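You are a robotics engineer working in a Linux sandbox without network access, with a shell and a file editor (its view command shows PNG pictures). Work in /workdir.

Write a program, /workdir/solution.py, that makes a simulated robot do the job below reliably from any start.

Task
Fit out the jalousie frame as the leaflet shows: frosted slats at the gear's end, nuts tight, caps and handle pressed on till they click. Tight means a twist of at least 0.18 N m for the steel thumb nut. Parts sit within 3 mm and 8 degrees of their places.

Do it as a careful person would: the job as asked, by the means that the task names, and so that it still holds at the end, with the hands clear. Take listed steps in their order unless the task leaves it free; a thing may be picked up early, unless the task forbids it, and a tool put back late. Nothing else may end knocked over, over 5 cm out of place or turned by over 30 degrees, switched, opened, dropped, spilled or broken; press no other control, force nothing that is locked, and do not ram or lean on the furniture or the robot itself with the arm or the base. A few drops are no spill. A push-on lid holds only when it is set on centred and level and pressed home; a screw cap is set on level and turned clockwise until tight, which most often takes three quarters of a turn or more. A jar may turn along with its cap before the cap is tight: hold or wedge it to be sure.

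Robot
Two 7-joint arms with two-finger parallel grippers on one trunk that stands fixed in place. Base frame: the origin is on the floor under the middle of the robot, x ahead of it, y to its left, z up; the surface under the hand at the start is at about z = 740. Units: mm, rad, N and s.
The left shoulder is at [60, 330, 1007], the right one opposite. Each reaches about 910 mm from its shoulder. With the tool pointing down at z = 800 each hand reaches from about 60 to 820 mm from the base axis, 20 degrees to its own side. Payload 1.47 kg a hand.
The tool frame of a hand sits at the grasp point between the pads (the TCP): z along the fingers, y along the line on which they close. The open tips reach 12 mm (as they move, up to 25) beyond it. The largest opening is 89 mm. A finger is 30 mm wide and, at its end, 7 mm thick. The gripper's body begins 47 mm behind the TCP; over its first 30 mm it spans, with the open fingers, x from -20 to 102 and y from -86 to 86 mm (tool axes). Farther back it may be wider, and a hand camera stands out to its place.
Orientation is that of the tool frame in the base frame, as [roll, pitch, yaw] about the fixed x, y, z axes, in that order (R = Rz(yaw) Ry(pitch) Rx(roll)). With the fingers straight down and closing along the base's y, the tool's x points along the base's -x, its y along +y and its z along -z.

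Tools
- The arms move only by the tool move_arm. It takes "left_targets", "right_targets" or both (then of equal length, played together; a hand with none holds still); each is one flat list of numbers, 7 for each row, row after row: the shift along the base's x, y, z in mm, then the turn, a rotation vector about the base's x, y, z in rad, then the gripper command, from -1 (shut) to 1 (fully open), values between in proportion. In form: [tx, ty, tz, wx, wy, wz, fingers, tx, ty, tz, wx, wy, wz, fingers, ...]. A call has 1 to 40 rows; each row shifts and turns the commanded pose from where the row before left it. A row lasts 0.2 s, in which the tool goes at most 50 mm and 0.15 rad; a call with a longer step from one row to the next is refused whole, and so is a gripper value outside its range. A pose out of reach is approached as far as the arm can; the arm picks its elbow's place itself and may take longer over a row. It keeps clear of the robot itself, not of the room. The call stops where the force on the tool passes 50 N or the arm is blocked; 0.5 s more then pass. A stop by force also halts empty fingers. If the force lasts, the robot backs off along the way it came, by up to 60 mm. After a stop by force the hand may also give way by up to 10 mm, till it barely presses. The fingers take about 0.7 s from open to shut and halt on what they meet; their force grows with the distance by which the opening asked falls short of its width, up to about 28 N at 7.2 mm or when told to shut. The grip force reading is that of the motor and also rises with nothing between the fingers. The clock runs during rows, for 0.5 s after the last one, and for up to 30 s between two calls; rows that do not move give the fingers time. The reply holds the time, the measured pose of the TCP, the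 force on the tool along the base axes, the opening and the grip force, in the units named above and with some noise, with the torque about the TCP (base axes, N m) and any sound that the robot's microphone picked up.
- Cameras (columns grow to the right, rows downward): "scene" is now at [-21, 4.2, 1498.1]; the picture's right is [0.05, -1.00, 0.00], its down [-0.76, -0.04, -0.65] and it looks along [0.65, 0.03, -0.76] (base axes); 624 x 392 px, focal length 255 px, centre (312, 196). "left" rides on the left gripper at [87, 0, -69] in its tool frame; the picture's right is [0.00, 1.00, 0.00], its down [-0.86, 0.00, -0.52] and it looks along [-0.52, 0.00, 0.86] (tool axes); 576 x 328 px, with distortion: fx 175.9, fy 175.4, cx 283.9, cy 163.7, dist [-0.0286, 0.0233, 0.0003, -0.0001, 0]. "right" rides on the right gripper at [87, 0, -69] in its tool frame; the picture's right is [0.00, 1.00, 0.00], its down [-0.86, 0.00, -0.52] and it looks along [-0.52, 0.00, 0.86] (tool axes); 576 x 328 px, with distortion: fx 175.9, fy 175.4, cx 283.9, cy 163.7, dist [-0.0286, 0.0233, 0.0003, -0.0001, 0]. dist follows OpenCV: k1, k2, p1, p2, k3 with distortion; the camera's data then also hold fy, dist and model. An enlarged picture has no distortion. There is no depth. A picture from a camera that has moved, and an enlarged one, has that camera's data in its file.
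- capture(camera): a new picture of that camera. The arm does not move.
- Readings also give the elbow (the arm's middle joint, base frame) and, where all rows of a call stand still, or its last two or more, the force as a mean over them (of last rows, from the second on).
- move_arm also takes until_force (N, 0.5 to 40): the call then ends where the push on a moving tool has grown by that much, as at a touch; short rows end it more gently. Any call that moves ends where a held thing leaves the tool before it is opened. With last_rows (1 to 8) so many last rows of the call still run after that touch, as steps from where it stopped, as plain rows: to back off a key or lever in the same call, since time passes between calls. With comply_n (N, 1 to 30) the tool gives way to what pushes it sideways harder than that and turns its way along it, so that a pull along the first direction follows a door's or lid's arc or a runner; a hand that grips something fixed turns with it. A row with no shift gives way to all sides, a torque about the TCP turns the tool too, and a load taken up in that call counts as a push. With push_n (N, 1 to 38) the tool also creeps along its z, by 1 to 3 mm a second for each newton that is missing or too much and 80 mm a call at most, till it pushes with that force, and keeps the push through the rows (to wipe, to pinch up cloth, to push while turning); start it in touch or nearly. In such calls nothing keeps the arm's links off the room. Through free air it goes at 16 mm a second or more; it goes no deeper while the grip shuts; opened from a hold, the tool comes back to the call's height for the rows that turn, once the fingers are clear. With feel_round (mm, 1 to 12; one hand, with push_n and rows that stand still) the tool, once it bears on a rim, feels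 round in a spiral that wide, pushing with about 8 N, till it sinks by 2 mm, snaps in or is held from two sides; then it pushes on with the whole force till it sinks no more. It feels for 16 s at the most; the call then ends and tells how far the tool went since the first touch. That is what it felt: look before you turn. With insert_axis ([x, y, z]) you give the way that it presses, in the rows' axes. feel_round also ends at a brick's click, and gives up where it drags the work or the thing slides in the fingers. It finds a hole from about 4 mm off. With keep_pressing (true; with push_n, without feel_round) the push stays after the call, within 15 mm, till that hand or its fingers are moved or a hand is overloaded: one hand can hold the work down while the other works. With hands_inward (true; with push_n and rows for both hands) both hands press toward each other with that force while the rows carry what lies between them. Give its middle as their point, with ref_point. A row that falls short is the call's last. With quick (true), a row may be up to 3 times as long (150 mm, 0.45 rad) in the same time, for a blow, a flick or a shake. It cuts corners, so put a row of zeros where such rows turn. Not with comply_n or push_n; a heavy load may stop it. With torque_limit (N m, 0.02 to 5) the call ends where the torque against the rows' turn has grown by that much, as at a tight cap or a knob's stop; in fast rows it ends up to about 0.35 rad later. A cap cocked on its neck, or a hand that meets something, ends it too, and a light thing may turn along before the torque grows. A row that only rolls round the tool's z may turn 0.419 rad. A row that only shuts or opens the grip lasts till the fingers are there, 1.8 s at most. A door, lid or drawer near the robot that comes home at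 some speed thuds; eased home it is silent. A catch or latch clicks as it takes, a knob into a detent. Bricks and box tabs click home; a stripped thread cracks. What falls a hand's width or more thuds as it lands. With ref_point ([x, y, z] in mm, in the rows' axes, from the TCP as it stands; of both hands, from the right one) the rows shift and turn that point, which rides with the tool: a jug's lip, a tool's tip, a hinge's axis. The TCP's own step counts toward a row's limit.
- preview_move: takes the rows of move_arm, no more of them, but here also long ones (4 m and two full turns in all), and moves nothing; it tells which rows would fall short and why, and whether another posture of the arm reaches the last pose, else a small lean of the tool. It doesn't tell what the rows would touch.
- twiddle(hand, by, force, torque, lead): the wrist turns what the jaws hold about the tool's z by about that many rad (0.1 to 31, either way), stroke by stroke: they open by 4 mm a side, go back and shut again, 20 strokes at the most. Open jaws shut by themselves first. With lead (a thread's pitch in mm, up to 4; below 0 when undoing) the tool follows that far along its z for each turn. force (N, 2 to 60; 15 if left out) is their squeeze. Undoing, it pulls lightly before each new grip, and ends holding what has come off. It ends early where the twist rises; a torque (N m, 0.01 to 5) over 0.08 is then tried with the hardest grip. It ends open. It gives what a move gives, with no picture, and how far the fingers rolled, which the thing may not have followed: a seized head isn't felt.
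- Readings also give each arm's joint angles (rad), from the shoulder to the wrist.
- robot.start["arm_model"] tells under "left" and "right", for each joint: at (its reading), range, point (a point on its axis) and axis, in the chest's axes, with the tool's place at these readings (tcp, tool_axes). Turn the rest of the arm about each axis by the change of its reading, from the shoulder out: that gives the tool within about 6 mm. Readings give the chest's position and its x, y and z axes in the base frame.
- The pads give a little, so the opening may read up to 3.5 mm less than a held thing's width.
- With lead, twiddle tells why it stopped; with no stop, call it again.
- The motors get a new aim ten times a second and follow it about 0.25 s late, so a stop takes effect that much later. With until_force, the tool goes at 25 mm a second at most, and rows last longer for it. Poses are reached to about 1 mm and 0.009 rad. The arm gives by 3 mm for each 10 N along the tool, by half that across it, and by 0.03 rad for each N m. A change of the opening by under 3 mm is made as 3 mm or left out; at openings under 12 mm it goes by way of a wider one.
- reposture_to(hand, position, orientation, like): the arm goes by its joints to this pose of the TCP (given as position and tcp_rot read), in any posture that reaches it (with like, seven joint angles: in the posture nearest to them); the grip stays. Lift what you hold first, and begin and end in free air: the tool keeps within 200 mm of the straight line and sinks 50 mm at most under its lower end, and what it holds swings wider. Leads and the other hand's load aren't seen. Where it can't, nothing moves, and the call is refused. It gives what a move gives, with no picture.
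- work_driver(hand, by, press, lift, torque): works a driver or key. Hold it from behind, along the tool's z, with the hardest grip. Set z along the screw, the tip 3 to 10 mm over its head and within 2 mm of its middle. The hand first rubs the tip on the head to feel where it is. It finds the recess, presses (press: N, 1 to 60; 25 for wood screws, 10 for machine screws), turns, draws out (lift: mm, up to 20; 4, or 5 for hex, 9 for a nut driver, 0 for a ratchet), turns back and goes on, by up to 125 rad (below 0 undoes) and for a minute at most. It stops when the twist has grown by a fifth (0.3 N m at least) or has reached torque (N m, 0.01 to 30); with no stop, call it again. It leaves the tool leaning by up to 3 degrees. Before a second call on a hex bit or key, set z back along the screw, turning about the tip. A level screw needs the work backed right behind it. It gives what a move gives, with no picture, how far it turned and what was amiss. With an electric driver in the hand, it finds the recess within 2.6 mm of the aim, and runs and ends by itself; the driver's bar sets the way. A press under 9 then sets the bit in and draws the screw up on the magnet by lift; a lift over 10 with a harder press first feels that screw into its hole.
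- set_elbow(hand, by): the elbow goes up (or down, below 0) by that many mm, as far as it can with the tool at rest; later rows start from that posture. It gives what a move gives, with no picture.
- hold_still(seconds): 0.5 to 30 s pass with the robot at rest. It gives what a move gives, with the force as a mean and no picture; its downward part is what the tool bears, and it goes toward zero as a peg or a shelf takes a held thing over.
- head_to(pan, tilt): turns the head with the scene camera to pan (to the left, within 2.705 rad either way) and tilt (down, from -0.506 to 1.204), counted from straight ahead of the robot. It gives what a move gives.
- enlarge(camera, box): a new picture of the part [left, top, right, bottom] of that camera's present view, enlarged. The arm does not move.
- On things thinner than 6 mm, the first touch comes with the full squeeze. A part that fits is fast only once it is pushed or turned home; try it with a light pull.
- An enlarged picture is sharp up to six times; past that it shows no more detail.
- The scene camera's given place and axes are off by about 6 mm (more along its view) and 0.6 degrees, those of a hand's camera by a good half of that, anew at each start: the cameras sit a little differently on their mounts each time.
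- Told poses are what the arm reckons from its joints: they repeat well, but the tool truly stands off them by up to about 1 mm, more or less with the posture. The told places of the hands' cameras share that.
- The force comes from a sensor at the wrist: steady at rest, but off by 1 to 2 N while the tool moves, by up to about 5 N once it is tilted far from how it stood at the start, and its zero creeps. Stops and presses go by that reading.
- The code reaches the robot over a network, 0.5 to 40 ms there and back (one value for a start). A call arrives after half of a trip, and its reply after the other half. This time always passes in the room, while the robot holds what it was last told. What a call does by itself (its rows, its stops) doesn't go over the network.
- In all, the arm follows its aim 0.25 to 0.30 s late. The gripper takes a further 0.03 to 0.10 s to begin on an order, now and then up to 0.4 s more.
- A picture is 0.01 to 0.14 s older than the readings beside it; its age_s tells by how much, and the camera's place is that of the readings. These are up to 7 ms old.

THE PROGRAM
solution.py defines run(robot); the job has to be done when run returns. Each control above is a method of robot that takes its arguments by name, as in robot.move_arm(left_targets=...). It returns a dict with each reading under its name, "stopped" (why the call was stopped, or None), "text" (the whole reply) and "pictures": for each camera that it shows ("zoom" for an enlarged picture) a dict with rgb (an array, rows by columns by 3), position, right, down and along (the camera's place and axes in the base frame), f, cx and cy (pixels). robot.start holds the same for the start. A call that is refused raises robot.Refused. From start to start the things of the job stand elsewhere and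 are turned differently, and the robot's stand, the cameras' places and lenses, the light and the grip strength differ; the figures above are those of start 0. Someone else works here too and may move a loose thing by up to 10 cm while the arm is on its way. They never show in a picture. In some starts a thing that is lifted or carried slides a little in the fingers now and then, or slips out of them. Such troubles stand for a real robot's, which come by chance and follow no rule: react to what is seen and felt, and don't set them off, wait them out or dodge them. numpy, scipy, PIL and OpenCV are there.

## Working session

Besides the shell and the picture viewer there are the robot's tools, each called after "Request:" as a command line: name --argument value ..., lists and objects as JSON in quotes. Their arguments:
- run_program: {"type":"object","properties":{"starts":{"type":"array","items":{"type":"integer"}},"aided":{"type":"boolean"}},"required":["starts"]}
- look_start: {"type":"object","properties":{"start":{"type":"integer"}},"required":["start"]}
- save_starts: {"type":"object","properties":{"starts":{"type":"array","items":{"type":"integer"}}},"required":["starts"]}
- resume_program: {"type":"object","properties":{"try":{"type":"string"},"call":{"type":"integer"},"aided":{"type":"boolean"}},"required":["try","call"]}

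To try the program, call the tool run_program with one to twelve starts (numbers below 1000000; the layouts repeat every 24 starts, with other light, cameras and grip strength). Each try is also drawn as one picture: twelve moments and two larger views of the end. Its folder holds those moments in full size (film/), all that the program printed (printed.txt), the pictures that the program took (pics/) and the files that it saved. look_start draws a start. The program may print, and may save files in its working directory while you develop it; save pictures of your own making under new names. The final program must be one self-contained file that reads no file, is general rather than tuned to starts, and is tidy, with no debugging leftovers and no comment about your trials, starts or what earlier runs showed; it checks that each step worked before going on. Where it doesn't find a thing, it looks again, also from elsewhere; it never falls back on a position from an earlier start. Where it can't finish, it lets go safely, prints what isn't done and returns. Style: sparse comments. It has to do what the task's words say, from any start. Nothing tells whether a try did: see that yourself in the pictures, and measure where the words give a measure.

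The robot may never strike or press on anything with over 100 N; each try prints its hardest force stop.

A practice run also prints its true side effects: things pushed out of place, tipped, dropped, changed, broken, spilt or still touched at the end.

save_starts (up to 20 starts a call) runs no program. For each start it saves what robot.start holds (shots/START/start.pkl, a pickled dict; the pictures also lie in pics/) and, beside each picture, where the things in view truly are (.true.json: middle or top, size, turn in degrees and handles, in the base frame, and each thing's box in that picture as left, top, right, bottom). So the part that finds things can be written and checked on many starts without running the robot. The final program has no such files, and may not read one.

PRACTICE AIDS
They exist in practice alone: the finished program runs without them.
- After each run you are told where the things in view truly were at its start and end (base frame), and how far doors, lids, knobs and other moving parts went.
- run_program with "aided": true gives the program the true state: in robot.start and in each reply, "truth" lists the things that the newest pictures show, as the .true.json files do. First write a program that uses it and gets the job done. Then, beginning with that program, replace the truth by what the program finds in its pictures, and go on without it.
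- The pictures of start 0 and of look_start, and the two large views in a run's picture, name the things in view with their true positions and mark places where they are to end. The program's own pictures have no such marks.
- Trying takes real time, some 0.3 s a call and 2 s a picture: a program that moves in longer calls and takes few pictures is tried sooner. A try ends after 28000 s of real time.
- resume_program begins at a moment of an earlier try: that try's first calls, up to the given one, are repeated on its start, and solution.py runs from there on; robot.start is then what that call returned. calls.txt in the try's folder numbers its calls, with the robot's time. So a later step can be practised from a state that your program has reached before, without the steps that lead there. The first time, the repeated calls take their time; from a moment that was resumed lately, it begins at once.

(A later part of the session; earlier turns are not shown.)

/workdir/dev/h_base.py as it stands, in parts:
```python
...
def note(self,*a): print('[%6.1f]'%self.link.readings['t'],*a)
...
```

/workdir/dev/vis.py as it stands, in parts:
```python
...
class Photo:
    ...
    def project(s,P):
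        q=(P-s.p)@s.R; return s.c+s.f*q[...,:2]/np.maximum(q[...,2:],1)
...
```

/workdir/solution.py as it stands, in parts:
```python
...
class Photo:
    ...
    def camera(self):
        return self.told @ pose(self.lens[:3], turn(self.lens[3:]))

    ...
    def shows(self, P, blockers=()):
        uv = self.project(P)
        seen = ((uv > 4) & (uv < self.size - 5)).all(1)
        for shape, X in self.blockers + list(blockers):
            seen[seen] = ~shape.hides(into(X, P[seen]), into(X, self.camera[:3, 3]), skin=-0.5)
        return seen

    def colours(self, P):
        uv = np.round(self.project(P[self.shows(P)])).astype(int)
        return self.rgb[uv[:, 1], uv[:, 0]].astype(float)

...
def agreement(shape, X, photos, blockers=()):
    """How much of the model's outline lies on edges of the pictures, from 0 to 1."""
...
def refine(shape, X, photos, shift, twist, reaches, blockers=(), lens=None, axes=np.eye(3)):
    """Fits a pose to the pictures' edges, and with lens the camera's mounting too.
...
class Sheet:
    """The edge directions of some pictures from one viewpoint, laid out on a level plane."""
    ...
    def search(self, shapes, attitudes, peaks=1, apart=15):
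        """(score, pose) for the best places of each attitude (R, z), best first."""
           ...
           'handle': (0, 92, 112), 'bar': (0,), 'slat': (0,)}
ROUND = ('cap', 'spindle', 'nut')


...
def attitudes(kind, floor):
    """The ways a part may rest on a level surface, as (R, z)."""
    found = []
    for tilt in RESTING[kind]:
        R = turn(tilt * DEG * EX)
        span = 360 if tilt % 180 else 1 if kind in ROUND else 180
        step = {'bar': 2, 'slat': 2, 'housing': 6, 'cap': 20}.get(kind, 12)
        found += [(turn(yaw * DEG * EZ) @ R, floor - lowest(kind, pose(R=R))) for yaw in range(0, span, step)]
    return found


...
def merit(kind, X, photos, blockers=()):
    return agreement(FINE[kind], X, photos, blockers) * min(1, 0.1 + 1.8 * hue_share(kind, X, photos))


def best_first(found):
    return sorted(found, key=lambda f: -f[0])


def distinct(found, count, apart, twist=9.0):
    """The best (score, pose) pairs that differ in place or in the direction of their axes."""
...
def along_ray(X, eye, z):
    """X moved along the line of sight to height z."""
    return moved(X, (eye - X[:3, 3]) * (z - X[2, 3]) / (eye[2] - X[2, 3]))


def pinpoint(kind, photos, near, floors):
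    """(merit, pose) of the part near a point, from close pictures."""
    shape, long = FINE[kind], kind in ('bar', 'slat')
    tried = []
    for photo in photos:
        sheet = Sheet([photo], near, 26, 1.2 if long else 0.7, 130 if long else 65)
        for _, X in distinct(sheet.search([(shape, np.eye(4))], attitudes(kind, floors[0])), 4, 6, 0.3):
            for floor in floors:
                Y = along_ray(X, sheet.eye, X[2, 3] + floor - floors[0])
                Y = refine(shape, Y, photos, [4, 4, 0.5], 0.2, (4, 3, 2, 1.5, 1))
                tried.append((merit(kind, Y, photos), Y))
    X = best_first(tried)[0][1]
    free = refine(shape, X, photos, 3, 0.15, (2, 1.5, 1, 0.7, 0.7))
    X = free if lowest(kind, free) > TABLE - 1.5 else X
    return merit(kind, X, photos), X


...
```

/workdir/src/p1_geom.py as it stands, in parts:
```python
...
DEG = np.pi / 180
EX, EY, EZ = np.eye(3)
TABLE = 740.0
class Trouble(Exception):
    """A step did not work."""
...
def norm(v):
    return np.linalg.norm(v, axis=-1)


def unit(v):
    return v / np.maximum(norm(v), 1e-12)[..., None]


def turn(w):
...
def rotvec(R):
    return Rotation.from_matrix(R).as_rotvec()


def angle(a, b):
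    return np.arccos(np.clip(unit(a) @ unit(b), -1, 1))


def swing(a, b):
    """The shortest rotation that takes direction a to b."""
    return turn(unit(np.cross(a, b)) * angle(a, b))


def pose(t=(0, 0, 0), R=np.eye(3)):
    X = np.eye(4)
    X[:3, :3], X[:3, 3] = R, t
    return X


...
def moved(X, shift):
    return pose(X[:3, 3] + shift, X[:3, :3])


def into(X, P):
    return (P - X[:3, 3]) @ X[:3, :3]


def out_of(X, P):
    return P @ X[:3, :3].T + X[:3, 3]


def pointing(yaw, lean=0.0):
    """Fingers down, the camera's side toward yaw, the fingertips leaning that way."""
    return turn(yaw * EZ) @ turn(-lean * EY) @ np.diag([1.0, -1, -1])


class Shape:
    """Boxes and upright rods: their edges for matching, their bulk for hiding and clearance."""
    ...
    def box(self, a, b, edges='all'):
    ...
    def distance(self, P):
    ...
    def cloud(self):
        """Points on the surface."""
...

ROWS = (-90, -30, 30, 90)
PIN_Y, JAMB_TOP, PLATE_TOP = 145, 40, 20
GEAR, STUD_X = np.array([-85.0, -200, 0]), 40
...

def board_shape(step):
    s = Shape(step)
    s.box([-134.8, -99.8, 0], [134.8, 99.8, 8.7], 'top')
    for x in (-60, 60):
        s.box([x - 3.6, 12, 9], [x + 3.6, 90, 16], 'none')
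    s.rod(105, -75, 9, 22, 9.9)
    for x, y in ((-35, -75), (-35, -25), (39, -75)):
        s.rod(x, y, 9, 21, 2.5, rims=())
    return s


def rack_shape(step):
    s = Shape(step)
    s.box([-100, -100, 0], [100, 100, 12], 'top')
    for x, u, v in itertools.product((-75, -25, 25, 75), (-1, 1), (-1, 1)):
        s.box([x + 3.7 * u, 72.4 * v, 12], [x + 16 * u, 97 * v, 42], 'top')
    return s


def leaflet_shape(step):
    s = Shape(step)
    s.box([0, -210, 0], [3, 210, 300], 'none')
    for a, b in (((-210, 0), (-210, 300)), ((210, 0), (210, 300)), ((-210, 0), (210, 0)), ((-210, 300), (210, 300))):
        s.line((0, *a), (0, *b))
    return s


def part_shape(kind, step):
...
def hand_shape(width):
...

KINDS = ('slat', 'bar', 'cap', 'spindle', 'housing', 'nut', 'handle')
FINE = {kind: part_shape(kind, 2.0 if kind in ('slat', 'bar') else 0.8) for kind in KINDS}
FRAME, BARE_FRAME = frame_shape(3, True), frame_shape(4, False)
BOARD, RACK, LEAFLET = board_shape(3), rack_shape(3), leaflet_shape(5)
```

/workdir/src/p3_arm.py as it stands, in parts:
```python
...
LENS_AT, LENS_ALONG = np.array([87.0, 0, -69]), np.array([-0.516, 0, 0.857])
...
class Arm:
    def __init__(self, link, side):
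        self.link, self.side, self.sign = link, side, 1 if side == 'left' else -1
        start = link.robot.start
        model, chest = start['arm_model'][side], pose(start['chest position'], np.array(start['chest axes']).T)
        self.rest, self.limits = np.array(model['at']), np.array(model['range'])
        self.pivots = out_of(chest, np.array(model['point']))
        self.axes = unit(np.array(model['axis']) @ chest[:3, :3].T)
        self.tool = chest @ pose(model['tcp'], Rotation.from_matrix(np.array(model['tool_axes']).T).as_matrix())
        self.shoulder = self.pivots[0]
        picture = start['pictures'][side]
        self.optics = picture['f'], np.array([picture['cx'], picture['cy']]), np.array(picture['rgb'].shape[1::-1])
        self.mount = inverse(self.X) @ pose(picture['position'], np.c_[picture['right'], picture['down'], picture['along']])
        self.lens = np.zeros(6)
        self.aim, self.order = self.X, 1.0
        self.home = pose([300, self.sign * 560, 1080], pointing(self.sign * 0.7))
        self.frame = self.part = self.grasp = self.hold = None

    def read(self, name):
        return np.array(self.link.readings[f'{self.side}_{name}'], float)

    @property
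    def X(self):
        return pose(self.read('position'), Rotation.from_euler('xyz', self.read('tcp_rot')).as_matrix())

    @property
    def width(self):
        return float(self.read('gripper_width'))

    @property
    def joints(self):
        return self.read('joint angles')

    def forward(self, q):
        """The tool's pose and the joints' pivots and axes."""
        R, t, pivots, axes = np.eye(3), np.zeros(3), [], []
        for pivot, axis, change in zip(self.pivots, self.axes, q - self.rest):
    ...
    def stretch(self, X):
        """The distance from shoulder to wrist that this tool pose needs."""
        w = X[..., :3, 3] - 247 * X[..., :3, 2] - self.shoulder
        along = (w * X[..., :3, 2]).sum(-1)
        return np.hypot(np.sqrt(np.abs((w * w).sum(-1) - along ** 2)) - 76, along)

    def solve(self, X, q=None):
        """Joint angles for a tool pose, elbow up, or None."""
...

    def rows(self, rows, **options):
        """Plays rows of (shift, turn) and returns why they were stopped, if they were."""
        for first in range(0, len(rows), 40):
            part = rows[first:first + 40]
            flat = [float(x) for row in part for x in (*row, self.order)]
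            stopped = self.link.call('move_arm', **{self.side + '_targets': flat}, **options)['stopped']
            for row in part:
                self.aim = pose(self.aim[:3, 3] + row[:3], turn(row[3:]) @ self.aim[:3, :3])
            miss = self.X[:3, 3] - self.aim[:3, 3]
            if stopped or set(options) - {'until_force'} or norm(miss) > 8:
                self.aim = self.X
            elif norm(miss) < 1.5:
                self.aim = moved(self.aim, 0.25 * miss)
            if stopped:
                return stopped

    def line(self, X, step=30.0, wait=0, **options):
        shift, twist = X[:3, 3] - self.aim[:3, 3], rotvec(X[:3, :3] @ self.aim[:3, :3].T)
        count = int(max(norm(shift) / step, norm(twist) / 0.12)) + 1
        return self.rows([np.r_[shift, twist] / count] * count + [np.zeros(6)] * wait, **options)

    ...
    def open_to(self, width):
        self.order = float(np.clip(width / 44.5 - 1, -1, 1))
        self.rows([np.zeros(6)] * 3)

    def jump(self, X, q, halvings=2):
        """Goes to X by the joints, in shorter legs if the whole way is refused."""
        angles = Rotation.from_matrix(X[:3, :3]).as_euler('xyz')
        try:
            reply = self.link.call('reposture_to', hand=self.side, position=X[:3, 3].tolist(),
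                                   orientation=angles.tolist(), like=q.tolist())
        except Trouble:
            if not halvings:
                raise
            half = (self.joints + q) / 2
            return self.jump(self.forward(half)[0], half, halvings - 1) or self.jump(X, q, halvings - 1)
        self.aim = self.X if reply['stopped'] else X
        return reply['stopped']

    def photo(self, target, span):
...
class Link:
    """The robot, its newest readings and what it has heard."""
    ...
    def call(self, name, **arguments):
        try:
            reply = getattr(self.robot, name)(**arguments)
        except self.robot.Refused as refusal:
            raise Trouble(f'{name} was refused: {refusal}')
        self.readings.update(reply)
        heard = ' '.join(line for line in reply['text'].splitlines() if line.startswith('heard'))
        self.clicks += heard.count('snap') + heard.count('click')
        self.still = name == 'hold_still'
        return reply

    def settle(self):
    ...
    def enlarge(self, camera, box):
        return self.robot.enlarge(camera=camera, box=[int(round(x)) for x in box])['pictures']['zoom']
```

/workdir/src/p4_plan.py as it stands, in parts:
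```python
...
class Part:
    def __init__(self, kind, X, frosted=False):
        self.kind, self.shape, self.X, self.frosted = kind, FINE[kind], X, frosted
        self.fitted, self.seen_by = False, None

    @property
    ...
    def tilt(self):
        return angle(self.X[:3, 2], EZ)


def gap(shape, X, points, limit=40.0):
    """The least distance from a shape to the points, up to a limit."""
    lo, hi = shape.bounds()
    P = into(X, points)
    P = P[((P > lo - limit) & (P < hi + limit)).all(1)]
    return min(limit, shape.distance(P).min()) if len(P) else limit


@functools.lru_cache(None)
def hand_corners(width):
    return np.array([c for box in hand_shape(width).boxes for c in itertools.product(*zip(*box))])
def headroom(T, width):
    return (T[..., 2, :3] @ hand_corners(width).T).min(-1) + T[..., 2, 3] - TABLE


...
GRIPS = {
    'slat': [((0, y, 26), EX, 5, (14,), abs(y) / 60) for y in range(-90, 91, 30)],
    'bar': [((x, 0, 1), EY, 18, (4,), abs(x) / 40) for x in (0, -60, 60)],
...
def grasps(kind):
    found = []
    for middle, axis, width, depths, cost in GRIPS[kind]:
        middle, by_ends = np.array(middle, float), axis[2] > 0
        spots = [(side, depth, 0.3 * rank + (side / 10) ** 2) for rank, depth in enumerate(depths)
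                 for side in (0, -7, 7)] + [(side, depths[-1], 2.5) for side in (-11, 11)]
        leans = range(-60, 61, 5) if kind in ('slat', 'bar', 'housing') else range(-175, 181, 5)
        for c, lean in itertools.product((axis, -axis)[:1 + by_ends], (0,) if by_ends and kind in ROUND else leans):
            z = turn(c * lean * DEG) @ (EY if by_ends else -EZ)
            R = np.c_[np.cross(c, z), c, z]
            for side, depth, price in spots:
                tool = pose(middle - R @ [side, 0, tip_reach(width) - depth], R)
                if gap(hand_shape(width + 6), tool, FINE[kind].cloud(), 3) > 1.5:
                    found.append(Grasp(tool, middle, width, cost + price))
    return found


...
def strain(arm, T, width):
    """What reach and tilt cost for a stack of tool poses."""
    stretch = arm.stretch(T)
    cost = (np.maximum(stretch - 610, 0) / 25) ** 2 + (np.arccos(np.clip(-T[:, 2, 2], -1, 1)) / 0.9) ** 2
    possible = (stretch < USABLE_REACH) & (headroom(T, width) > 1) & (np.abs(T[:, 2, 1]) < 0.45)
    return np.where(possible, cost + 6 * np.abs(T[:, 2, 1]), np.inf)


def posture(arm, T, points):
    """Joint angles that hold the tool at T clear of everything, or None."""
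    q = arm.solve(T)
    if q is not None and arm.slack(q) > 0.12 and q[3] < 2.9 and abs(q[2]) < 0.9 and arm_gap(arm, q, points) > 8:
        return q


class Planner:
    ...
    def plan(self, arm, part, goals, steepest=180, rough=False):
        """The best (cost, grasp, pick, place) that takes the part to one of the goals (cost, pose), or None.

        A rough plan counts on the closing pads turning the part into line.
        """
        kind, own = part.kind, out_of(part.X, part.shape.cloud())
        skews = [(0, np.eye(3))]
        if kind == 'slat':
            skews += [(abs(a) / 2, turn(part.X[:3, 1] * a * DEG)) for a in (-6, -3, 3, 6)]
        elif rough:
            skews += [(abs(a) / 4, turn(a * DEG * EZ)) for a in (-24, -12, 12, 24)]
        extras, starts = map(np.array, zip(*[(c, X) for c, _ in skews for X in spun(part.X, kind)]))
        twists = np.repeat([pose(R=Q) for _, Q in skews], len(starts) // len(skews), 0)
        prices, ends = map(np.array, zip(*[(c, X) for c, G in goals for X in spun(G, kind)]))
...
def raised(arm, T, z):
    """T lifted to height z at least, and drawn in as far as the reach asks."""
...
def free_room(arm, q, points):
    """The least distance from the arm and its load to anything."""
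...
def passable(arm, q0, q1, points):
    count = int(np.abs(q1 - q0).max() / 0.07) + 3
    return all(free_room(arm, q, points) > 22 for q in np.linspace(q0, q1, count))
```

```bash
cd /workdir && grep -h -E "twiddle" runs/01[56]_start*/log.txt | cut -c1-420 | head -24; grep -h -E "grip [0-9]\." runs/01[567]_start*/log.txt | cut -c1-100 | head -20;  grep -h -E "check" runs/016_start[015]/log.txt | cut -c1-100 | head -60
```

```text
[ 837.6] twiddle 14.992 [ 611.  -124.9  818. ] None
[ 897.8] twiddle 29.984 [ 610.1 -125.2  815.8] None
    < twiddle {'hand': 'right', 'by': 15, 'force': 15, 'torque': 0.3, 'lead': 1.0} | t: 943.4 / stops so far: 2, the hardest at 53 N / fingers rolled: 8.186 / strokes: 5 / stopped: the twist at the wrist rose to the torque asked for
[ 943.4] twiddle 38.17 [ 611.2 -124.9  815.1] the twist at the wrist rose to the torque asked for
[1072.4] twiddle 14.992 [ 529.7 -125.2  817.4] None
[1130.5] twiddle 29.984 [ 530.5 -124.5  814.4] None
    < twiddle {'hand': 'right', 'by': 15, 'force': 15, 'torque': 0.3, 'lead': 1.0} | t: 1174.2 / stops so far: 2, the hardest at 53 N / fingers rolled: 7.54 / strokes: 5 / stopped: the twist at the wrist rose to the torque asked for
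[1174.2] twiddle 37.524 [ 530.5 -125.   813.3] the twist at the wrist rose to the torque asked for
[1037.0] twiddle 14.992 [ 659.8 -175.4  819.5] None
[1096.8] twiddle 29.984 [ 659.5 -175.   817.2] None
    < twiddle {'hand': 'right', 'by': 15, 'force': 15, 'torque': 0.3, 'lead': 1.0} | t: 1142.5 / fingers rolled: 8.186 / strokes: 5 / stopped: the twist at the wrist rose to the torque asked for
[1142.5] twiddle 38.17 [ 659.3 -175.5  815.9] the twist at the wrist rose to the torque asked for
[1231.0] twiddle 14.992 [ 579.9 -175.4  816.8] None
[1289.5] twiddle 29.984 [ 579.8 -174.8  815.3] None
    < twiddle {'hand': 'right', 'by': 15, 'force': 15, 'torque': 0.3, 'lead': 1.0} | t: 1334.8 / fingers rolled: 7.714 / strokes: 5 / stopped: the twist at the wrist rose to the torque asked for
[1334.8] twiddle 37.698 [ 579.6 -175.3  813.6] the twist at the wrist rose to the torque asked for
[1066.4] twiddle 14.992 [ 609.6 -225.8  817.4] None
[1127.4] twiddle 29.984 [ 610.3 -224.6  815.3] None
    < twiddle {'hand': 'right', 'by': 15, 'force': 15, 'torque': 0.3, 'lead': 1.0} | t: 1164.3 / stops so far: 1, the hardest at 52 N / fingers rolled: 7.086 / strokes: 5 / stopped: the twist at the wrist rose to the torque asked for
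[1164.3] twiddle 37.07 [ 610.4 -225.2  815.1] the twist at the wrist rose to the torque asked for
[1252.9] twiddle 14.992 [ 529.8 -225.7  816.5] None
[1312.8] twiddle 29.984 [ 530.2 -224.7  815. ] None
    < twiddle {'hand': 'right', 'by': 15, 'force': 15, 'torque': 0.3, 'lead': 1.0} | t: 1349.7 / stops so far: 1, the hardest at 52 N / fingers rolled: 7.261 / strokes: 5 / stopped: the twist at the wrist rose to the torque asked for
[1349.7] twiddle 37.245000000000005 [ 530.7 -225.4  814.2] the twist at the wrist rose to the torque asked for
[  91.1] grip 4.8 5 [0.28 0.31 0.18] [0.8 0.3 0.1]
[ 138.2] grip 4.8 5 [ 0.25  0.72 -0.95] [ 0.8 -0.1  0. ]
[ 182.2] grip 5.2 5 [ 0.17 -0.12 -0.28] [0.9 0.4 0.2]
[  87.0] grip 4.9 5 [-0.37  0.31 -0.36] [-0.2 -1.1 -0.3]
[ 131.8] grip 4.9 5 [-0.18  0.6  -0.54] [-0.1 -0.2  0.3]
[ 176.8] grip 5.2 5 [-0.2  -0.15  0.54] [-1.  -1.9 -0.9]
[ 237.7] grip 4.9 5 [-0.26 -0.13 -0.25] [-1.8 -2.7 -1. ]
[  89.0] grip 4.8 5 [-0.31 -0.1  -0.46] [0.5 0.4 0.2]
[ 134.1] grip 5.1 5 [ 0.05 -0.01 -0.22] [-0.1  0.2  0.6]
[ 177.4] grip 4.8 5 [ 0.32 -0.3  -0.17] [-0.9  0.4  0.6]
[ 227.4] grip 4.8 5 [ 0.55 -0.28  0.67] [1.8 0.3 2.8]
[  92.3] grip 4.9 5 [-0.33 -0.03 -0.28] [-0.4  0.   0.5]
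[ 138.1] grip 4.9 5 [-0.13 -0.17 -0.06] [-0.4 -0.8  0.6]
[ 181.7] grip 4.9 5 [-0.44  0.24 -0.99] [-0.1 -0.6  0.8]
[ 231.4] grip 5.2 5 [-0.1   0.3   0.88] [ 0.3 -0.3  0.5]
[ 334.1] grip 7.6 8 [ 0.69  0.24 -0.31] [-0.2  0.5 -0.6]
[ 114.9] check 0.89 [-0.03 -0.05  0.26] [-0.03 -0.26  0.1 ]
[ 160.6] check 0.89 [-0.03 -0.03  0.32] [-0.   -0.32  0.02]
[ 204.6] check 0.77 [-0.04  0.   -0.03] [ 0.06 -0.38  0.12]
[ 257.7] check 0.62 [ 0.01  0.03 -0.12] [-0.03  0.01  0.01]
[ 340.4] check 0.58 [-0.    0.09  0.75] [-0.09 -0.05  0.07]
[ 398.4] check 0.73 [0.09 0.02 0.06] [-0.04  0.08 -0.  ]
[ 461.6] check 0.73 [-0.05  0.06  0.65] [-0.05  0.04 -0.  ]
[ 565.8] check 0.81 [-0.1  -0.03  0.48] [ 0.19 -0.05 -0.  ]
[ 669.0] check 0.78 [ 0.05 -0.02  0.44] [0.23 0.04 0.  ]
[ 715.1] check 0.72 [ 0.09 -0.12  0.84] [ 0.13 -0.21 -0.  ]
[ 753.5] check 0.6 [ 0.25  0.17 -0.07] [ 0.24  0.05 -0.38]
[ 948.2] check 0.69 [ 0.07 -0.04  0.23] [ 0.05  0.11 -0.  ]
[1179.0] check 0.69 [-0.03 -0.01 -0.04] [ 0.17 -0.12 -0.  ]
[ 110.7] check 0.89 [0.07 0.01 0.08] [0.02 0.64 0.05]
[ 152.2] check 0.91 [0.03 0.   0.08] [0.02 0.28 0.07]
[ 206.5] check 0.57 [ 0.16 -0.08  2.  ] [-0.11 -0.06 -0.18]
[ 270.2] check 0.6 [-0.06 -0.28 -0.66] [ 0.06  0.11 -0.02]
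[ 357.1] check 0.54 [ 0.01  0.1  -0.32] [-0.1   0.03 -0.16]
[ 417.7] check 0.75 [ 0.01 -0.05  0.41] [-0.04  0.03 -0.  ]
[ 648.0] check 0.78 [0.29 0.05 1.68] [-0.02  0.31 -0.  ]
[ 865.9] check 0.74 [ 0.08 -0.12  0.22] [ 0.12 -0.17  0.  ]
[ 908.6] check 0.63 [ 0.35 -0.19 -1.07] [ 0.02  0.08 -0.15]
[1147.3] check 0.68 [0.04 0.02 0.19] [-0.09  0.13 -0.  ]
[1339.6] check 0.76 [ 0.01 -0.05 -0.02] [0.22 0.15 0.  ]
[ 115.6] check 0.94 [-0.04 -0.05 -0.08] [-0.01 -0.11  0.05]
[ 161.2] check 0.93 [-0.17  0.01  0.13] [ 0.02 -0.32 -0.11]
[ 204.2] check 0.8 [-0.03  0.09  0.42] [0.11 0.09 0.08]
[ 258.6] check 0.64 [ 0.15 -0.03  1.15] [-0.09 -0.06 -0.13]
[ 297.7] check 0.52 [ 0.01  0.12 -0.74] [-0.13 -0.    0.15]
[ 377.3] check 0.56 [ 0.02 -0.02 -0.56] [ 0.02  0.01 -0.24]
[ 436.8] check 0.8 [-0.08  0.01  0.4 ] [-0.04 -0.12  0.  ]
[ 495.6] check 0.75 [ 0.19 -0.11  1.87] [-0.02  0.09  0.  ]
[ 601.2] check 0.78 [-0.26 -0.02  0.36] [ 0.06 -0.25 -0.  ]
[ 706.1] check 0.73 [-0.1  -0.01  0.4 ] [ 0.08 -0.12 -0.  ]
[ 756.9] check 0.67 [ 0.31 -0.11 -0.47] [ 0.05 -0.1  -0.47]
[1100.8] check 0.75 [-0.02  0.   -0.32] [-0.05 -0.18  0.  ]
[1332.9] check 0.74 [-0.08 -0.09 -0.02] [ 0.06 -0.42  0.  ]
```

```bash
cd /workdir && mkdir -p old && cp -r src old/src_ctx3 && python3 - <<'E'
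import re
p='src/p1_geom.py'; s=open(p).read()
s=s.replace('''def board_shape(step):
    s = Shape(step)
    s.box([-134.8, -99.8, 0], [134.8, 99.8, 8.7], 'top')
''','''def board_shape(step, whole=True):
    s = Shape(step)
    if whole:
        s.box([-134.8, -99.8, 0], [134.8, 99.8, 8.7], 'top')
    else:
        for u, v in itertools.product((-1, 1), (-1, 1)):
            s.box([u * 128, v * 93, 0], [u * 138, v * 103, 9], 'none')
''')
s=s.replace('''def rack_shape(step):
    s = Shape(step)
    s.box([-100, -100, 0], [100, 100, 12], 'top')
    for x, u, v in itertools.product((-75, -25, 25, 75), (-1, 1), (-1, 1)):
        s.box([x + 3.7 * u, 72.4 * v, 12], [x + 16 * u, 97 * v, 42], 'top')
    return s
''','''def rack_shape(step, filled=()):
    s = Shape(step)
    s.box([-100, -100, 0], [100, 100, 12], 'top')
    for x, u, v in itertools.product(SLOTS, (-1, 1), (-1, 1)):
        s.box([x + 3.7 * u, 72.4 * v, 12], [x + 16 * u, 97 * v, 42], 'top')
    for x in filled:
        s.box([x - 2.5, -119.8, 12], [x + 2.5, 119.8, 87])
    return s
''')
s=s.replace("s.box([0, -210, 0], [3, 210, 300], 'none')","s.box([-2, -220, 0], [3, 220, 300], 'none')")
s=s.replace("ROWS = (-90, -30, 30, 90)\n","ROWS, SLOTS = (-90, -30, 30, 90), (-75, -25, 25, 75)\n")
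s=s.replace('''KINDS = ('slat', 'bar', 'cap', 'spindle', 'housing', 'nut', 'handle')
FINE = {kind: part_shape(kind, 2.0 if kind in ('slat', 'bar') else 0.8) for kind in KINDS}
''','''COUNTS = {'slat': 4, 'bar': 2, 'cap': 4, 'spindle': 1, 'housing': 1, 'nut': 2, 'handle': 1}
LONG, ROUND = ('slat', 'bar'), ('cap', 'spindle', 'nut')
FINE = {kind: part_shape(kind, 2.0 if kind in LONG else 0.8) for kind in COUNTS}
''')
s=s.replace("BOARD, RACK, LEAFLET = board_shape(3), rack_shape(3), leaflet_shape(5)","BOARD, BOARD_TRIM = board_shape(3), board_shape(3, whole=False)\nRACK, LEAFLET = rack_shape(3), leaflet_shape(5)")
open(p,'w').write(s)
E
grep -n "leaflet_shape" -A6 src/p1_geom.py | head -12; cat dev/t_leaf.py dev/t_col.py dev/t_close.py
```

```text
243:def leaflet_shape(step):
244-    s = Shape(step)
245-    s.box([-2, -220, 0], [3, 220, 300], 'none')
246-    for a, b in (((-210, 0), (-210, 300)), ((210, 0), (210, 300)), ((-210, 0), (210, 0)), ((-210, 300), (210, 300))):
247-        s.line((0, *a), (0, *b))
248-    return s
249-
--
315:RACK, LEAFLET = rack_shape(3), leaflet_shape(5)
from cal import *
ims=[]
for s in (0,4,7,10):
    d=loadc(s); F=d['F']; ph=d['get']('scene')[0]
    job=type('J',(),{})(); job.fixtures={}; Job.find_leaflet(job,ph,F); X=job.fixtures['leaflet'][1]
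    tl=[x for x in d['truth'] if 'leaflet' in x['name']][0]
    print(X[:3,3],rotvec(X[:3,:3])/DEG,tl['centre'],tl['yaw'],agreement(LEAFLET,X,[ph]))
    ims.append(overlay(ph,[(LEAFLET,X),(FRAME,F)],1.5))
grid(ims,2)
from cal import *
J=np.array([[x,y,40] for x in range(-130,131,10) for y in(-153,-135,135,153)],float)
rows={}
for s in range(12):
    d=loadc(s); F=d['F']; T=d['truth']
    for cam,ref,phs in(('scene',d['get']('scene'),lambda t:d['get']('scene_tile')),('right',d['get']('calib','right'),lambda t:d['get'](('close',t['name'],tuple(t['centre']))))):
        w=np.median(np.vstack([p.colours(out_of(F,J)) for p in ref]),0)
        rows.setdefault((cam,'white'),[]).append(np.r_[w[0],w[1]/w[0],w[2]/w[0]])
        def add(k,P,ph):
            c=np.vstack([p.colours(P) for p in ph]+[np.zeros((0,3))])
            if len(c)>3: c=(c+2)/w; rows.setdefault((cam,k),[]).append(np.median(np.c_[c[:,0],c[:,1]/c[:,0],c[:,2]/c[:,0]],0))
        add('table',out_of(F,np.array([[x,y,0] for x in range(-60,61,20) for y in range(-60,61,20)],float)),ref)
        for t in T:
            k=NAMES.get(t['name'])
            if k and k!='slat': add(k,out_of(true_pose(t),FINE[k].cloud()*(.7 if k=='bar' else .3)),phs(t))
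            if 'board' in t['name']: add('board',out_of(true_pose(t),np.array([[x,52,-2] for x in range(-40,41,10)],float)),d['get']('scene_tile') if cam=='scene' else d['get']('tile'))
for k,v in sorted(rows.items()):
    v=np.array(v); print(k,len(v),'r',np.percentile(v[:,0],[0,10,50,90,100]),'g/r',np.percentile(v[:,1],[0,10,50,90,100]),'b/r',np.percentile(v[:,2],[0,10,50,90,100]))
from cal import *
rng=np.random.default_rng(int(os.environ.get('SEED',0)))
ims=[]
for s in map(int,sys.argv[2:]):
    d=loadc(s)
    for tag in dict.fromkeys(x['tag'] for x in d['data'] if x['tag'][0]=='close'):
        k=NAMES[tag[1]]
        if k not in sys.argv[1].split(',') and sys.argv[1]!='all': continue
        T=[x for x in d['truth'] if tuple(x['centre'])==tag[2]][0]; t=time.time(); G=true_pose(T)
        near=pose(G[:3,3]+np.r_[rng.uniform(-9,9,2),0],turn(EZ*rng.uniform(-1,1)*(.04 if k=='bar' else 3))@G[:3,:3])
        ph=d['get'](tag); sc,X=pinpoint(k,ph,near,(TABLE,TABLE+(16 if k=='bar' else 9)))
        e=X[:3,3]-G[:3,3]; ax=angle(X[:3,2],G[:3,2])/DEG; yaw=0 if k in ROUND else min(angle(X[:3,0],G[:3,0]),angle(X[:3,0],-G[:3,0]))/DEG
        bad=norm(e)>2.2 or ax>6 or yaw>4
        print(s,k,'%.2f'%sc,'hue %.2f'%hue_share(k,X,ph),e,'axis %.1f yaw %.1f tilt %.0f/%d'%(ax,yaw,angle(X[:3,2],EZ)/DEG,T['tilt']),round(time.time()-t,1),'BAD' if bad else '',flush=True)
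        if bad:
          for p in ph:
            im=overlay(p,[(FINE[k],X)],1.0); u,v=p.project(X[:3,3]).astype(int); u=np.clip(u,150,426); ims.append(im[:,u-150:u+150] if k not in('bar','housing') else im)
if ims: grid(ims[:24],6 if max(i.shape[1] for i in ims)<400 else 3,os.environ.get('OUT','/workdir/pics/m.png'))
```

```bash
cd /workdir && python3 - <<'E'
p='src/p1_geom.py'; s=open(p).read()
s=s.replace("s.box([-2, -220, 0], [3, 220, 300], 'none')","s.box([0, -220, 0], [3, 220, 300], 'none')")
open(p,'w').write(s)

p='src/p2_vision.py'; s=open(p).read()
s=s.replace("ROUND = ('cap', 'spindle', 'nut')\n","")
s=s.replace("shape, long = FINE[kind], kind in ('bar', 'slat')\n    tried = [near]","shape, long = FINE[kind], kind in LONG\n    tried = [near, moved(near, 4 * EZ)]")
s=s.replace("step = {'bar': 2, 'slat': 2, 'housing': 6, 'cap': 20}.get(kind, 12)","step = 2 if kind in LONG else {'housing': 6, 'cap': 20}.get(kind, 12)")
s=s.replace('''def best_first(found):''','''def frosted(X, photos, blockers):
    rgb = colours(out_of(X, FINE['slat'].cloud() * [1, 0.6, 0.5] + 12 * EZ), photos, blockers)
    return bool(np.median(rgb[:, 1] / rgb[:, 0]) < 1.3)


def squarest(photos, place):
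    """The one picture, in a list, that has this place nearest to its middle."""
    return [min(photos, key=lambda photo: np.abs(photo.project(place) / photo.size - 0.5).max())]


def best_first(found):''')
s+='''

def locate(shape, photos, middle, half, turns, blockers):
    """(agreement, pose) of a fixture that stands somewhere in an area."""
    sheet = Sheet(photos, middle, half, 2.5, 220, blockers)
    found = sheet.search([(shape, np.eye(4))], [(turn(yaw * DEG * EZ), TABLE) for yaw in turns], 2, 20)
    fit = lambda X: refine(shape, X, photos, [8, 8, 0.1], [1e-3, 1e-3, 0.05], (7, 5, 4, 3, 2), blockers)
    best = lambda poses: best_first([(agreement(shape, X, photos, blockers), X) for X in map(fit, poses)])[0]
    X = best(X for _, X in distinct(found, 4, 15))[1]
    return best(X @ pose([x, y, 0]) for x, y in ((0, 0), (5, 0), (-5, 0), (0, 6), (0, -6)))
'''
open(p,'w').write(s)

p='src/p3_arm.py'; s=open(p).read()
s=s.replace("self.lens = np.zeros(6)\n","self.lens = Lens()\n")
s=s.replace("        self.frame = self.part = self.grasp = self.hold = None\n","        self.frame = self.part = self.grasp = self.pick = self.hold = self.gripped = None\n")
s=s.replace('''    @property
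    def joints(self):''','''    @property
    def force(self):
        return self.read('ft_force')

    @property
    def joints(self):''')
s=s.replace('''    def rows(self, rows, **options):''','''    def check_grip(self):
        if self.part and self.width < self.gripped - 2.5:
            raise Trouble(f'the {self.part.kind} has slipped')

    def rows(self, rows, **options):''')
s=s.replace('''            if stopped or set(options) - {'until_force'} or norm(miss) > 8:
                self.aim = self.X
            elif norm(miss) < 1.5:
                self.aim = moved(self.aim, 0.25 * miss)
''','''            if stopped or set(options) - {'until_force'} or norm(miss) > 8 + 0.35 * norm(self.force):
                self.aim = self.X
            elif norm(miss) < 1.5:
                self.aim = moved(self.aim, 0.25 * miss)
            self.check_grip()
''')
s=s.replace('''        self.aim = self.X if reply['stopped'] else X
''','''        self.aim = self.X if reply['stopped'] else X
        self.check_grip()
''')
s=s.replace('''        self.readings.update(reply)
        heard = ' '.join(line for line in reply['text'].splitlines() if line.startswith('heard'))
        self.clicks += heard.count('snap') + heard.count('click')
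        self.still = name == 'hold_still'
        return reply
''','''        self.readings.update(reply)
        heard = ' '.join(line for line in reply['text'].splitlines() if line.startswith('heard'))
        self.clicks += heard.count('snap') + heard.count('click')
        self.still = name in ('hold_still', 'enlarge')
        return reply
''')
s=s.replace("return self.robot.enlarge(camera=camera, box=[int(round(x)) for x in box])['pictures']['zoom']","return self.call('enlarge', camera=camera, box=[int(round(x)) for x in box])['pictures']['zoom']")
open(p,'w').write(s)

p='src/p4_plan.py'; s=open(p).read()
s=s.replace('''    def __init__(self, kind, X, frosted=False):
        self.kind, self.shape, self.X, self.frosted = kind, FINE[kind], X, frosted
        self.fitted, self.seen_by = False, None
''','''    def __init__(self, kind, X, score=1.0, frosted=False):
        self.kind, self.shape, self.X, self.score, self.frosted = kind, FINE[kind], X, score, frosted
        self.fitted = self.fast = False
        self.turned = self.misses = 0
''')
s=s.replace('''    @property
    def top(self):
        return out_of(self.X, self.shape.cloud())[:, 2].max()
''','''    @property
    def points(self):
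        return out_of(self.X, self.shape.cloud())

    @property
    def top(self):
        return self.points[:, 2].max()
''')
s=s.replace('''        return angle(self.X[:3, 2], EZ)

''','''        return angle(self.X[:3, 2], EZ)

    def off(self, G):
        """How far the part is from G: sideways, upward and in attitude."""
        twist = angle(self.X[:3, 2], G[:3, 2])
        if self.kind not in ROUND:
            twist = max(twist, np.arccos(min(abs(self.X[:3, 0] @ G[:3, 0]), 1)))
        return norm((self.place - G[:3, 3])[:2]), self.place[2] - G[2, 3], twist

    def runs_into(self, shape, X):
        return (shape.distance(into(X, out_of(self.X, 0.7 * self.shape.cloud()))) < 0).mean() > 0.12

''')
s=s.replace("""    'slat': [((0, y, 26), EX, 5, (14,), abs(y) / 60) for y in range(-90, 91, 30)],""",
"""    'slat': [((0, y, z), EX, 5, (depth,), abs(y) / 60 + cost) for y in range(-90, 91, 30)
             for z, depth, cost in ((20, 20, 0), (26, 14, 1.5))],""")
s=s.replace("[(side, depths[-1], 2.5) for side in (-11, 11)]","[(side, depths[-1], abs(side) - 8.5) for side in (-12.5, -11, 11, 12.5)]")
s=s.replace("(headroom(T, width) > 1) &","(headroom(T, width) > 0.4) &")
s=s.replace("kind, own = part.kind, out_of(part.X, part.shape.cloud())","kind, own = part.kind, np.vstack([part.points - rise * EZ for rise in (0, 10, 20)])")
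open(p,'w').write(s)
E
cat > src/p5_scene.py <<'E'


# Moving about and finding things

SPANS = {'slat': 430, 'bar': 380, 'housing': 190, 'cap': 140, 'spindle': 150, 'nut': 140, 'handle': 150}
SURE, LIKELY = 0.45, 0.22


class Scene:
    """The robot and what it knows of the things on the table."""

    def __init__(self, robot):
        self.link = Link(robot)
        self.arms = self.left, self.right = Arm(self.link, 'left'), Arm(self.link, 'right')
        self.head, self.optics, self.lens = *camera_of(robot.start['pictures']['scene']), Lens()
        self.fixtures, self.parts, self.doubts = {}, [], []

    @property
    def frame(self):
        return self.fixtures['frame'][1]

    def other(self, arm):
        return self.right if arm is self.left else self.left

    def solids(self, without=None):
        return list(self.fixtures.values()) + [(part.shape, part.X) for part in self.parts if part is not without]

    def obstacles(self, without=None):
        return np.vstack([out_of(X, shape.cloud()) for shape, X in self.solids(without)] + [np.zeros(3)])

    def heights(self, P):
        """The height of the table or fixture under each point."""
        z = np.full(len(P), TABLE)
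        for shape, X in self.fixtures.values():
            q = into(X, P)[:, :2]
            for lo, hi in shape.boxes if shape is not LEAFLET else ():
                z = np.maximum(z, TABLE + hi[2] * ((q > lo[:2]) & (q < hi[:2])).all(1))
        return z

    def floors(self, kind, X):
        """The heights that a part at about X may rest on, the likeliest first."""
        P = np.vstack([out_of(X, FINE[kind].cloud()) + 8 * d for d in (EX, -EX, EY, -EY)])
        z, counts = np.unique(self.heights(P), return_counts=True)
        return tuple(z[np.argsort(-counts)][:3])

    def travel(self, arm, T, q):
        """Takes the tool to T, over whatever stands in between."""
        points, home = self.obstacles(arm.part), arm.solve(arm.home)
        for z, by_home in ((870, False), (910, False), (960, False), (1030, False), (1030, True)):
            A, B = raised(arm, arm.aim, z), raised(arm, T, z)
            qa, qb = arm.solve(A, arm.joints) if z > arm.aim[2, 3] else arm.joints, arm.solve(B, q)
            stops = [qa, home, qb] if by_home else [qa, qb]
            if qa is not None and qb is not None and all(passable(arm, a, b, points) for a, b in zip(stops, stops[1:])):
                break
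        else:
            raise Trouble('there is no free way')
        stopped = (z > arm.aim[2, 3] and arm.line(A) or by_home and arm.jump(arm.home, home)
                   or arm.jump(B, qb) or z > T[2, 3] and arm.line(T, 15))
        if stopped:
            raise Trouble(stopped)

    def park(self, arm):
        if norm(arm.X[:3, 3] - arm.home[:3, 3]) > 20:
            try:
                self.travel(arm, arm.home, arm.solve(arm.home))
            except Trouble:
                if arm.line(raised(arm, arm.aim, 980), 10, until_force=15) or arm.jump(arm.home, arm.solve(arm.home)):
                    raise

    def overview(self, target, span):
        """A scene picture about span mm wide."""
        picture = self.link.enlarge('scene', self.optics, into(self.head, np.array(target, float)), span)
        return Photo(picture, self.lens, [(hand_shape(round(arm.width)), arm.X) for arm in self.arms])

    def look(self, arm, target, offset, span, yaws=(0, -40, 40, -90, 90, -140, 140)):
        """A hand picture about span mm wide, from about offset (outward, leftward, up) of the target."""
        self.park(self.other(arm))
        if arm.width < 80:
            arm.open_to(89)
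        out = unit((target - arm.shoulder) * [1, 1, 0])
        points, options = self.obstacles(), []
        for back, up, yaw, lean in itertools.product(range(0, 281, 40), (0, 40, 90), yaws, (31, 15, 0, 45, -15)):
            eye = target + (offset[0] - back) * out + offset[1] * np.cross(EZ, out) + (offset[2] + up) * EZ
            R = pointing(np.arctan2(out[1], out[0]) + yaw * DEG, lean * DEG)
            T, ray = pose(eye - R @ LENS_AT, R), unit(target - eye) @ R
            if arm.stretch(T) < 630 and abs(ray[1]) < 0.6 and -0.62 < ray[0] < 0.1:
                options.append((back / 40 + up / 40 + abs(yaw - yaws[0]) / 60 + 2 * angle(ray, LENS_ALONG), T))
        for _, T in sorted(options, key=lambda o: o[0])[:150]:
            q = posture(arm, T, points)
            if q is not None and free_room(arm, q, points) > 28:
                self.travel(arm, T, q)
                return arm.photo(target, span)
        raise Trouble('there is no place to look from')

    def find_frame(self):
        for span in (1050, 1500, 800):
            photo = self.overview([700, 50, 800], span)
            turns = [(turn(yaw * DEG * EZ), TABLE) for yaw in np.arange(-12, 13, 1.5)]
            F = Sheet([photo], [670, 40, 775], span / 5, 3, 300).search([(BARE_FRAME, np.eye(4))], turns)[0][1]
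            F = refine(BARE_FRAME, F, [photo], [8, 8, 0.1], [0.01, 0.01, 0.05], (9, 6, 4, 3))
            if agreement(BARE_FRAME, F, [photo]) > 0.25:
                self.fixtures['frame'] = FRAME, pose(F[:3, 3], turn(rotvec(F[:3, :3]) * EZ))
                self.find_leaflet(photo)
                return photo
        raise Trouble('the frame is not to be seen')

    def find_leaflet(self, photo):
        leans = [(self.frame[:3, :3] @ turn(yaw * DEG * EZ) @ turn(0.5 * EY), TABLE) for yaw in range(-20, 21, 2)]
        sheet = Sheet([photo], out_of(self.frame, 210 * EX), [60, 120], 3, 620)
        X = sheet.search([(LEAFLET, np.eye(4))], leans)[0][1]
        self.fixtures['leaflet'] = LEAFLET, refine(LEAFLET, X, [photo], [8, 8, 0.5], 0.03, (9, 6, 4, 3))

    def calibrate(self, arm, height):
        """Finds the frame as this arm reckons it, and how its camera sits. Tells whether that worked."""
        middle, photos = out_of(self.frame, np.array([0, 15.0 * arm.sign, 35])), []
        for offset, yaws in (((0, 0, 30), (0,)), ((-110, 0, 0), (140, 110, 90)), ((-110, 0, 0), (-140, -110, -90)),
                             ((-60, 120, -10), (60, 30)), ((-60, -120, -10), (-60, -30))):
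            with contextlib.suppress(Trouble):
                photos.append(self.look(arm, middle, offset + height * EZ, 620, yaws))
        if len(photos) < 3:
            return False
        arm.lens.error[:] = 0
        turns = [(turn(yaw * DEG * EZ) @ self.frame[:3, :3], TABLE) for yaw in range(-3, 4)]
        F = Sheet(photos[:1], self.frame[:3, 3] + 35 * EZ, 30, 2, 300).search([(BARE_FRAME, np.eye(4))], turns)[0][1]
        for shape, reaches in ((BARE_FRAME, (14, 12, 9, 7, 5, 4)), (FRAME, (3, 3, 2, 2, 2, 2))):
            F = refine(shape, F, photos, [10, 10, 0.3], [1e-4, 1e-4, 0.03], reaches, lens=arm.lens)
        arm.frame = F
        arm.lens.balance(photos, F)
        self.note('calibrate', arm.side, agreement(FRAME, F, photos), F[:3, 3], arm.lens.error, arm.lens.grey)
        return agreement(FRAME, F, photos) > 0.5

    def get_bearings(self):
        """Finds the frame, and by it the errors of the three cameras."""
        for arm in self.arms:
            self.park(arm)
        photo = self.find_frame()
        for arm in self.arms:
            if not any(self.calibrate(arm, height) for height in (260, 220, 310)):
                raise Trouble(f'the {arm.side} camera does not make out the frame')
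        seen, F = self.frame, self.right.frame
        self.fixtures['frame'] = FRAME, F
        self.lens.error[3:] = rotvec(swing(into(photo.told, seen[:3, 3]), into(photo.told, F[:3, 3])))
        refine(BARE_FRAME, F, [photo], 0.1, 1e-4, (12, 9, 7, 5, 4, 3, 3), lens=self.lens)
        self.lens.balance([photo], F)
        self.find_leaflet(photo)

    def lacks(self, kind):
        return sum(part.kind == kind and part.score > SURE for part in self.parts) < COUNTS[kind]

    def doubt(self, kind, place):
        """How often such a part was looked for here in vain."""
        return sum(k == kind and norm((P - place)[:2]) < 20 for k, P in self.doubts)

    def identify(self, kind, photos, near, within):
        """Lists a part of this kind near a pose, if it explains the picture better than what is listed."""
        photos = squarest(photos, near[:3, 3])
        blockers = list(self.fixtures.values()) + [(p.shape, p.X) for p in self.parts if p.fitted or p.kind in LONG]
        score, X = pinpoint(kind, photos, near, self.floors(kind, near), blockers, within)
        part = Part(kind, X, score * 0.5 ** self.doubt(kind, X[:3, 3]), kind == 'slat' and frosted(X, photos, blockers))
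        if kind != 'slat':
            part.score *= min(1, photos[0].shows(part.points, blockers).mean() / 0.6)
        twins = [p for p in self.parts if part.runs_into(p.shape, p.X) or p.runs_into(part.shape, X)]
        beaten = any(p.fitted or p.score >= part.score for p in twins)
        self.note('  identify', kind, round(score, 2), round(part.score, 2), X[:3, 3], round(part.tilt / DEG), part.frosted, beaten)
        if part.score > LIKELY and not beaten and not any(part.runs_into(*f) for f in self.fixtures.values()):
            self.parts = [p for p in self.parts if p not in twins] + [part]
            spare = sorted((p for p in self.parts if p.kind == kind), key=lambda p: -p.score)[COUNTS[kind]:]
            self.parts = [p for p in self.parts if p not in spare]

    def find_fixture(self, name, shape, model, photos, middle, half):
        """Finds the board or the rack, unless it is still where it was."""
        blockers = [self.fixtures['frame'], self.fixtures['leaflet']]
        if name not in self.fixtures or agreement(model, self.fixtures[name][1], photos, blockers) < SURE:
            score, X = locate(model, photos, middle, half, range(-80, 81, 2), blockers)
            self.note('fixture', name, round(score, 2), X[:3, 3], rotvec(X[:3, :3])[2] / DEG)
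            if score > SURE:
                self.fixtures[name] = shape, X

    def find_slats(self, photos, middle, half):
        untouched = not any(part.kind == 'slat' for part in self.parts)
        self.find_fixture('rack', RACK, rack_shape(3, SLOTS * untouched), photos, middle, half)
        for x in SLOTS if 'rack' in self.fixtures else ():
            near = self.fixtures['rack'][1] @ pose([x, 0, 49.5])
            if all(norm(part.place - near[:3, 3]) > 25 for part in self.parts):
                self.identify('slat', photos, near, 10)

    def scan(self, photos, middle, half, on_frame=False):
        """Lists the missing parts that pictures from one viewpoint show in an area."""
        if self.lacks('slat'):
            self.find_slats(photos, middle, half)
        if not on_frame or 'board' not in self.fixtures:
            self.find_fixture('board', BOARD, BOARD, photos, middle, half)
        known = lambda: [(BOARD_TRIM if shape is BOARD else shape, X) for shape, X in self.fixtures.values()
                         if shape is not FRAME or not on_frame] + [
                            (part.shape, part.X) for part in self.parts if part.score > SURE]
        if self.lacks('bar'):
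            sheet = Sheet(photos, middle, half, 1.6, 130, known())
            for _, X in distinct(sheet.search([(FINE['bar'], np.eye(4))], attitudes('bar', TABLE), 3), 10, 20):
                if self.lacks('bar'):
                    self.identify('bar', photos, self.landed(X, sheet.eye), 15)
        sheet = Sheet(photos, middle, half, 1.5, 0, known())
        for _, place in sheet.clutter()[:80]:
            near = self.landed(pose(place), sheet.eye)
            ray = np.array([along_ray(near, sheet.eye, near[2, 3] + z)[:3, 3] for z in range(-12, 48, 4)])
            if all(gap(part.shape, part.X, ray) > 12 for part in self.parts if part.score > SURE):
                around = near[:3, 3] + np.mgrid[-20:21:2, -20:21:2, 0:1].reshape(3, -1).T
                rgb = colours(around, squarest(photos, near[:3, 3]), known())
                for kind in COUNTS:
                    if kind not in LONG and self.lacks(kind) and hues(kind, rgb).mean() > 0.03:
                        self.identify(kind, photos, near, 45 if kind == 'housing' else 32)

    def landed(self, X, eye):
        """X moved along the line of sight to just above what lies below."""
        ray = np.array([along_ray(X, eye, TABLE + z)[:3, 3] for z in range(84, 11, -2)])
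        return pose(ray[np.argmax(ray[:, 2] < self.heights(ray) + 13)], X[:3, :3])

    def survey(self):
        """Brings the list of parts up to date with the scene camera."""
        for arm in self.arms:
            self.park(arm)
        tiles = [self.overview(out_of(self.frame, np.array([x, y, 0])), 520)
                 for x in (-290, -20, 240) for y in (-520, -190, 150, 480)]

        def gone(part):
            tile, others = squarest(tiles, part.place), self.solids(part)
            return tile[0].shows(part.points, others).mean() > 0.4 and merit(part.kind, part.X, tile, others) < 0.25

        self.parts = [part for part in self.parts if part.fitted or not gone(part)]
        self.scan(tiles, out_of(self.frame, np.array([-20, -20, 0])), [400, 675])
        self.note('survey', *['\n      %s %.2f %s t%.0f %s' % (p.kind, p.score, p.place, p.tilt / DEG, 'F' * p.frosted)
                              for p in self.parts if not p.fitted])

    def sweep(self, kind):
        """Searches the table with the hand cameras, from where this kind of part was last missed."""
        spots = [out_of(self.frame, np.array([x, y, 0])) for x in (-280, -40, 200) for y in (-480, -160, 160, 480)]
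        last = ([place for k, place in self.doubts if k == kind] or [self.frame[:3, 3]])[-1]
        for spot in sorted(spots, key=lambda spot: norm(spot - last)):
            if self.lacks(kind):
                with contextlib.suppress(Trouble):
                    photo = self.look(self.left if spot[1] > 0 else self.right, spot, (-20, 0, 380), 620)
                    self.scan([photo], spot, 230, on_frame=True)

    def examine(self, arm, part):
        """Finds a part's exact pose from two close pictures, or strikes it off the list."""
        kind, doubt = part.kind, self.doubt(part.kind, part.place)
        side = (110 if part.place[1] < arm.shoulder[1] else -110) * (-1) ** (doubt + part.misses)
        photos = [self.look(arm, part.place, offset, SPANS[kind])
                  for offset in ((-10 - 60 * (doubt % 3), 0, 230), (-50, side, 220))]
        others = self.solids(part)
        part.score, X = pinpoint(kind, photos, part.X, self.floors(kind, part.X), others)
        self.note('examine', kind, round(part.score, 2), X[:3, 3], X[:3, 3] - part.place, round(angle(X[:3, 2], EZ) / DEG, 1))
        if part.score < (0.35 if doubt else SURE) or any(Part(kind, X).runs_into(*solid) for solid in others):
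            self.doubts.append((kind, part.place))
            self.parts.remove(part)
            raise Missing(f'the {kind} is not where it was')
        part.X = X @ pose(R=turn(np.pi * EX * (kind in LONG and X[2, 2] < 0)))
        part.score = max(part.score, SURE + 0.01)
E
git -C /workdir status >/dev/null 2>&1 || true
```

```text
(no output)
```

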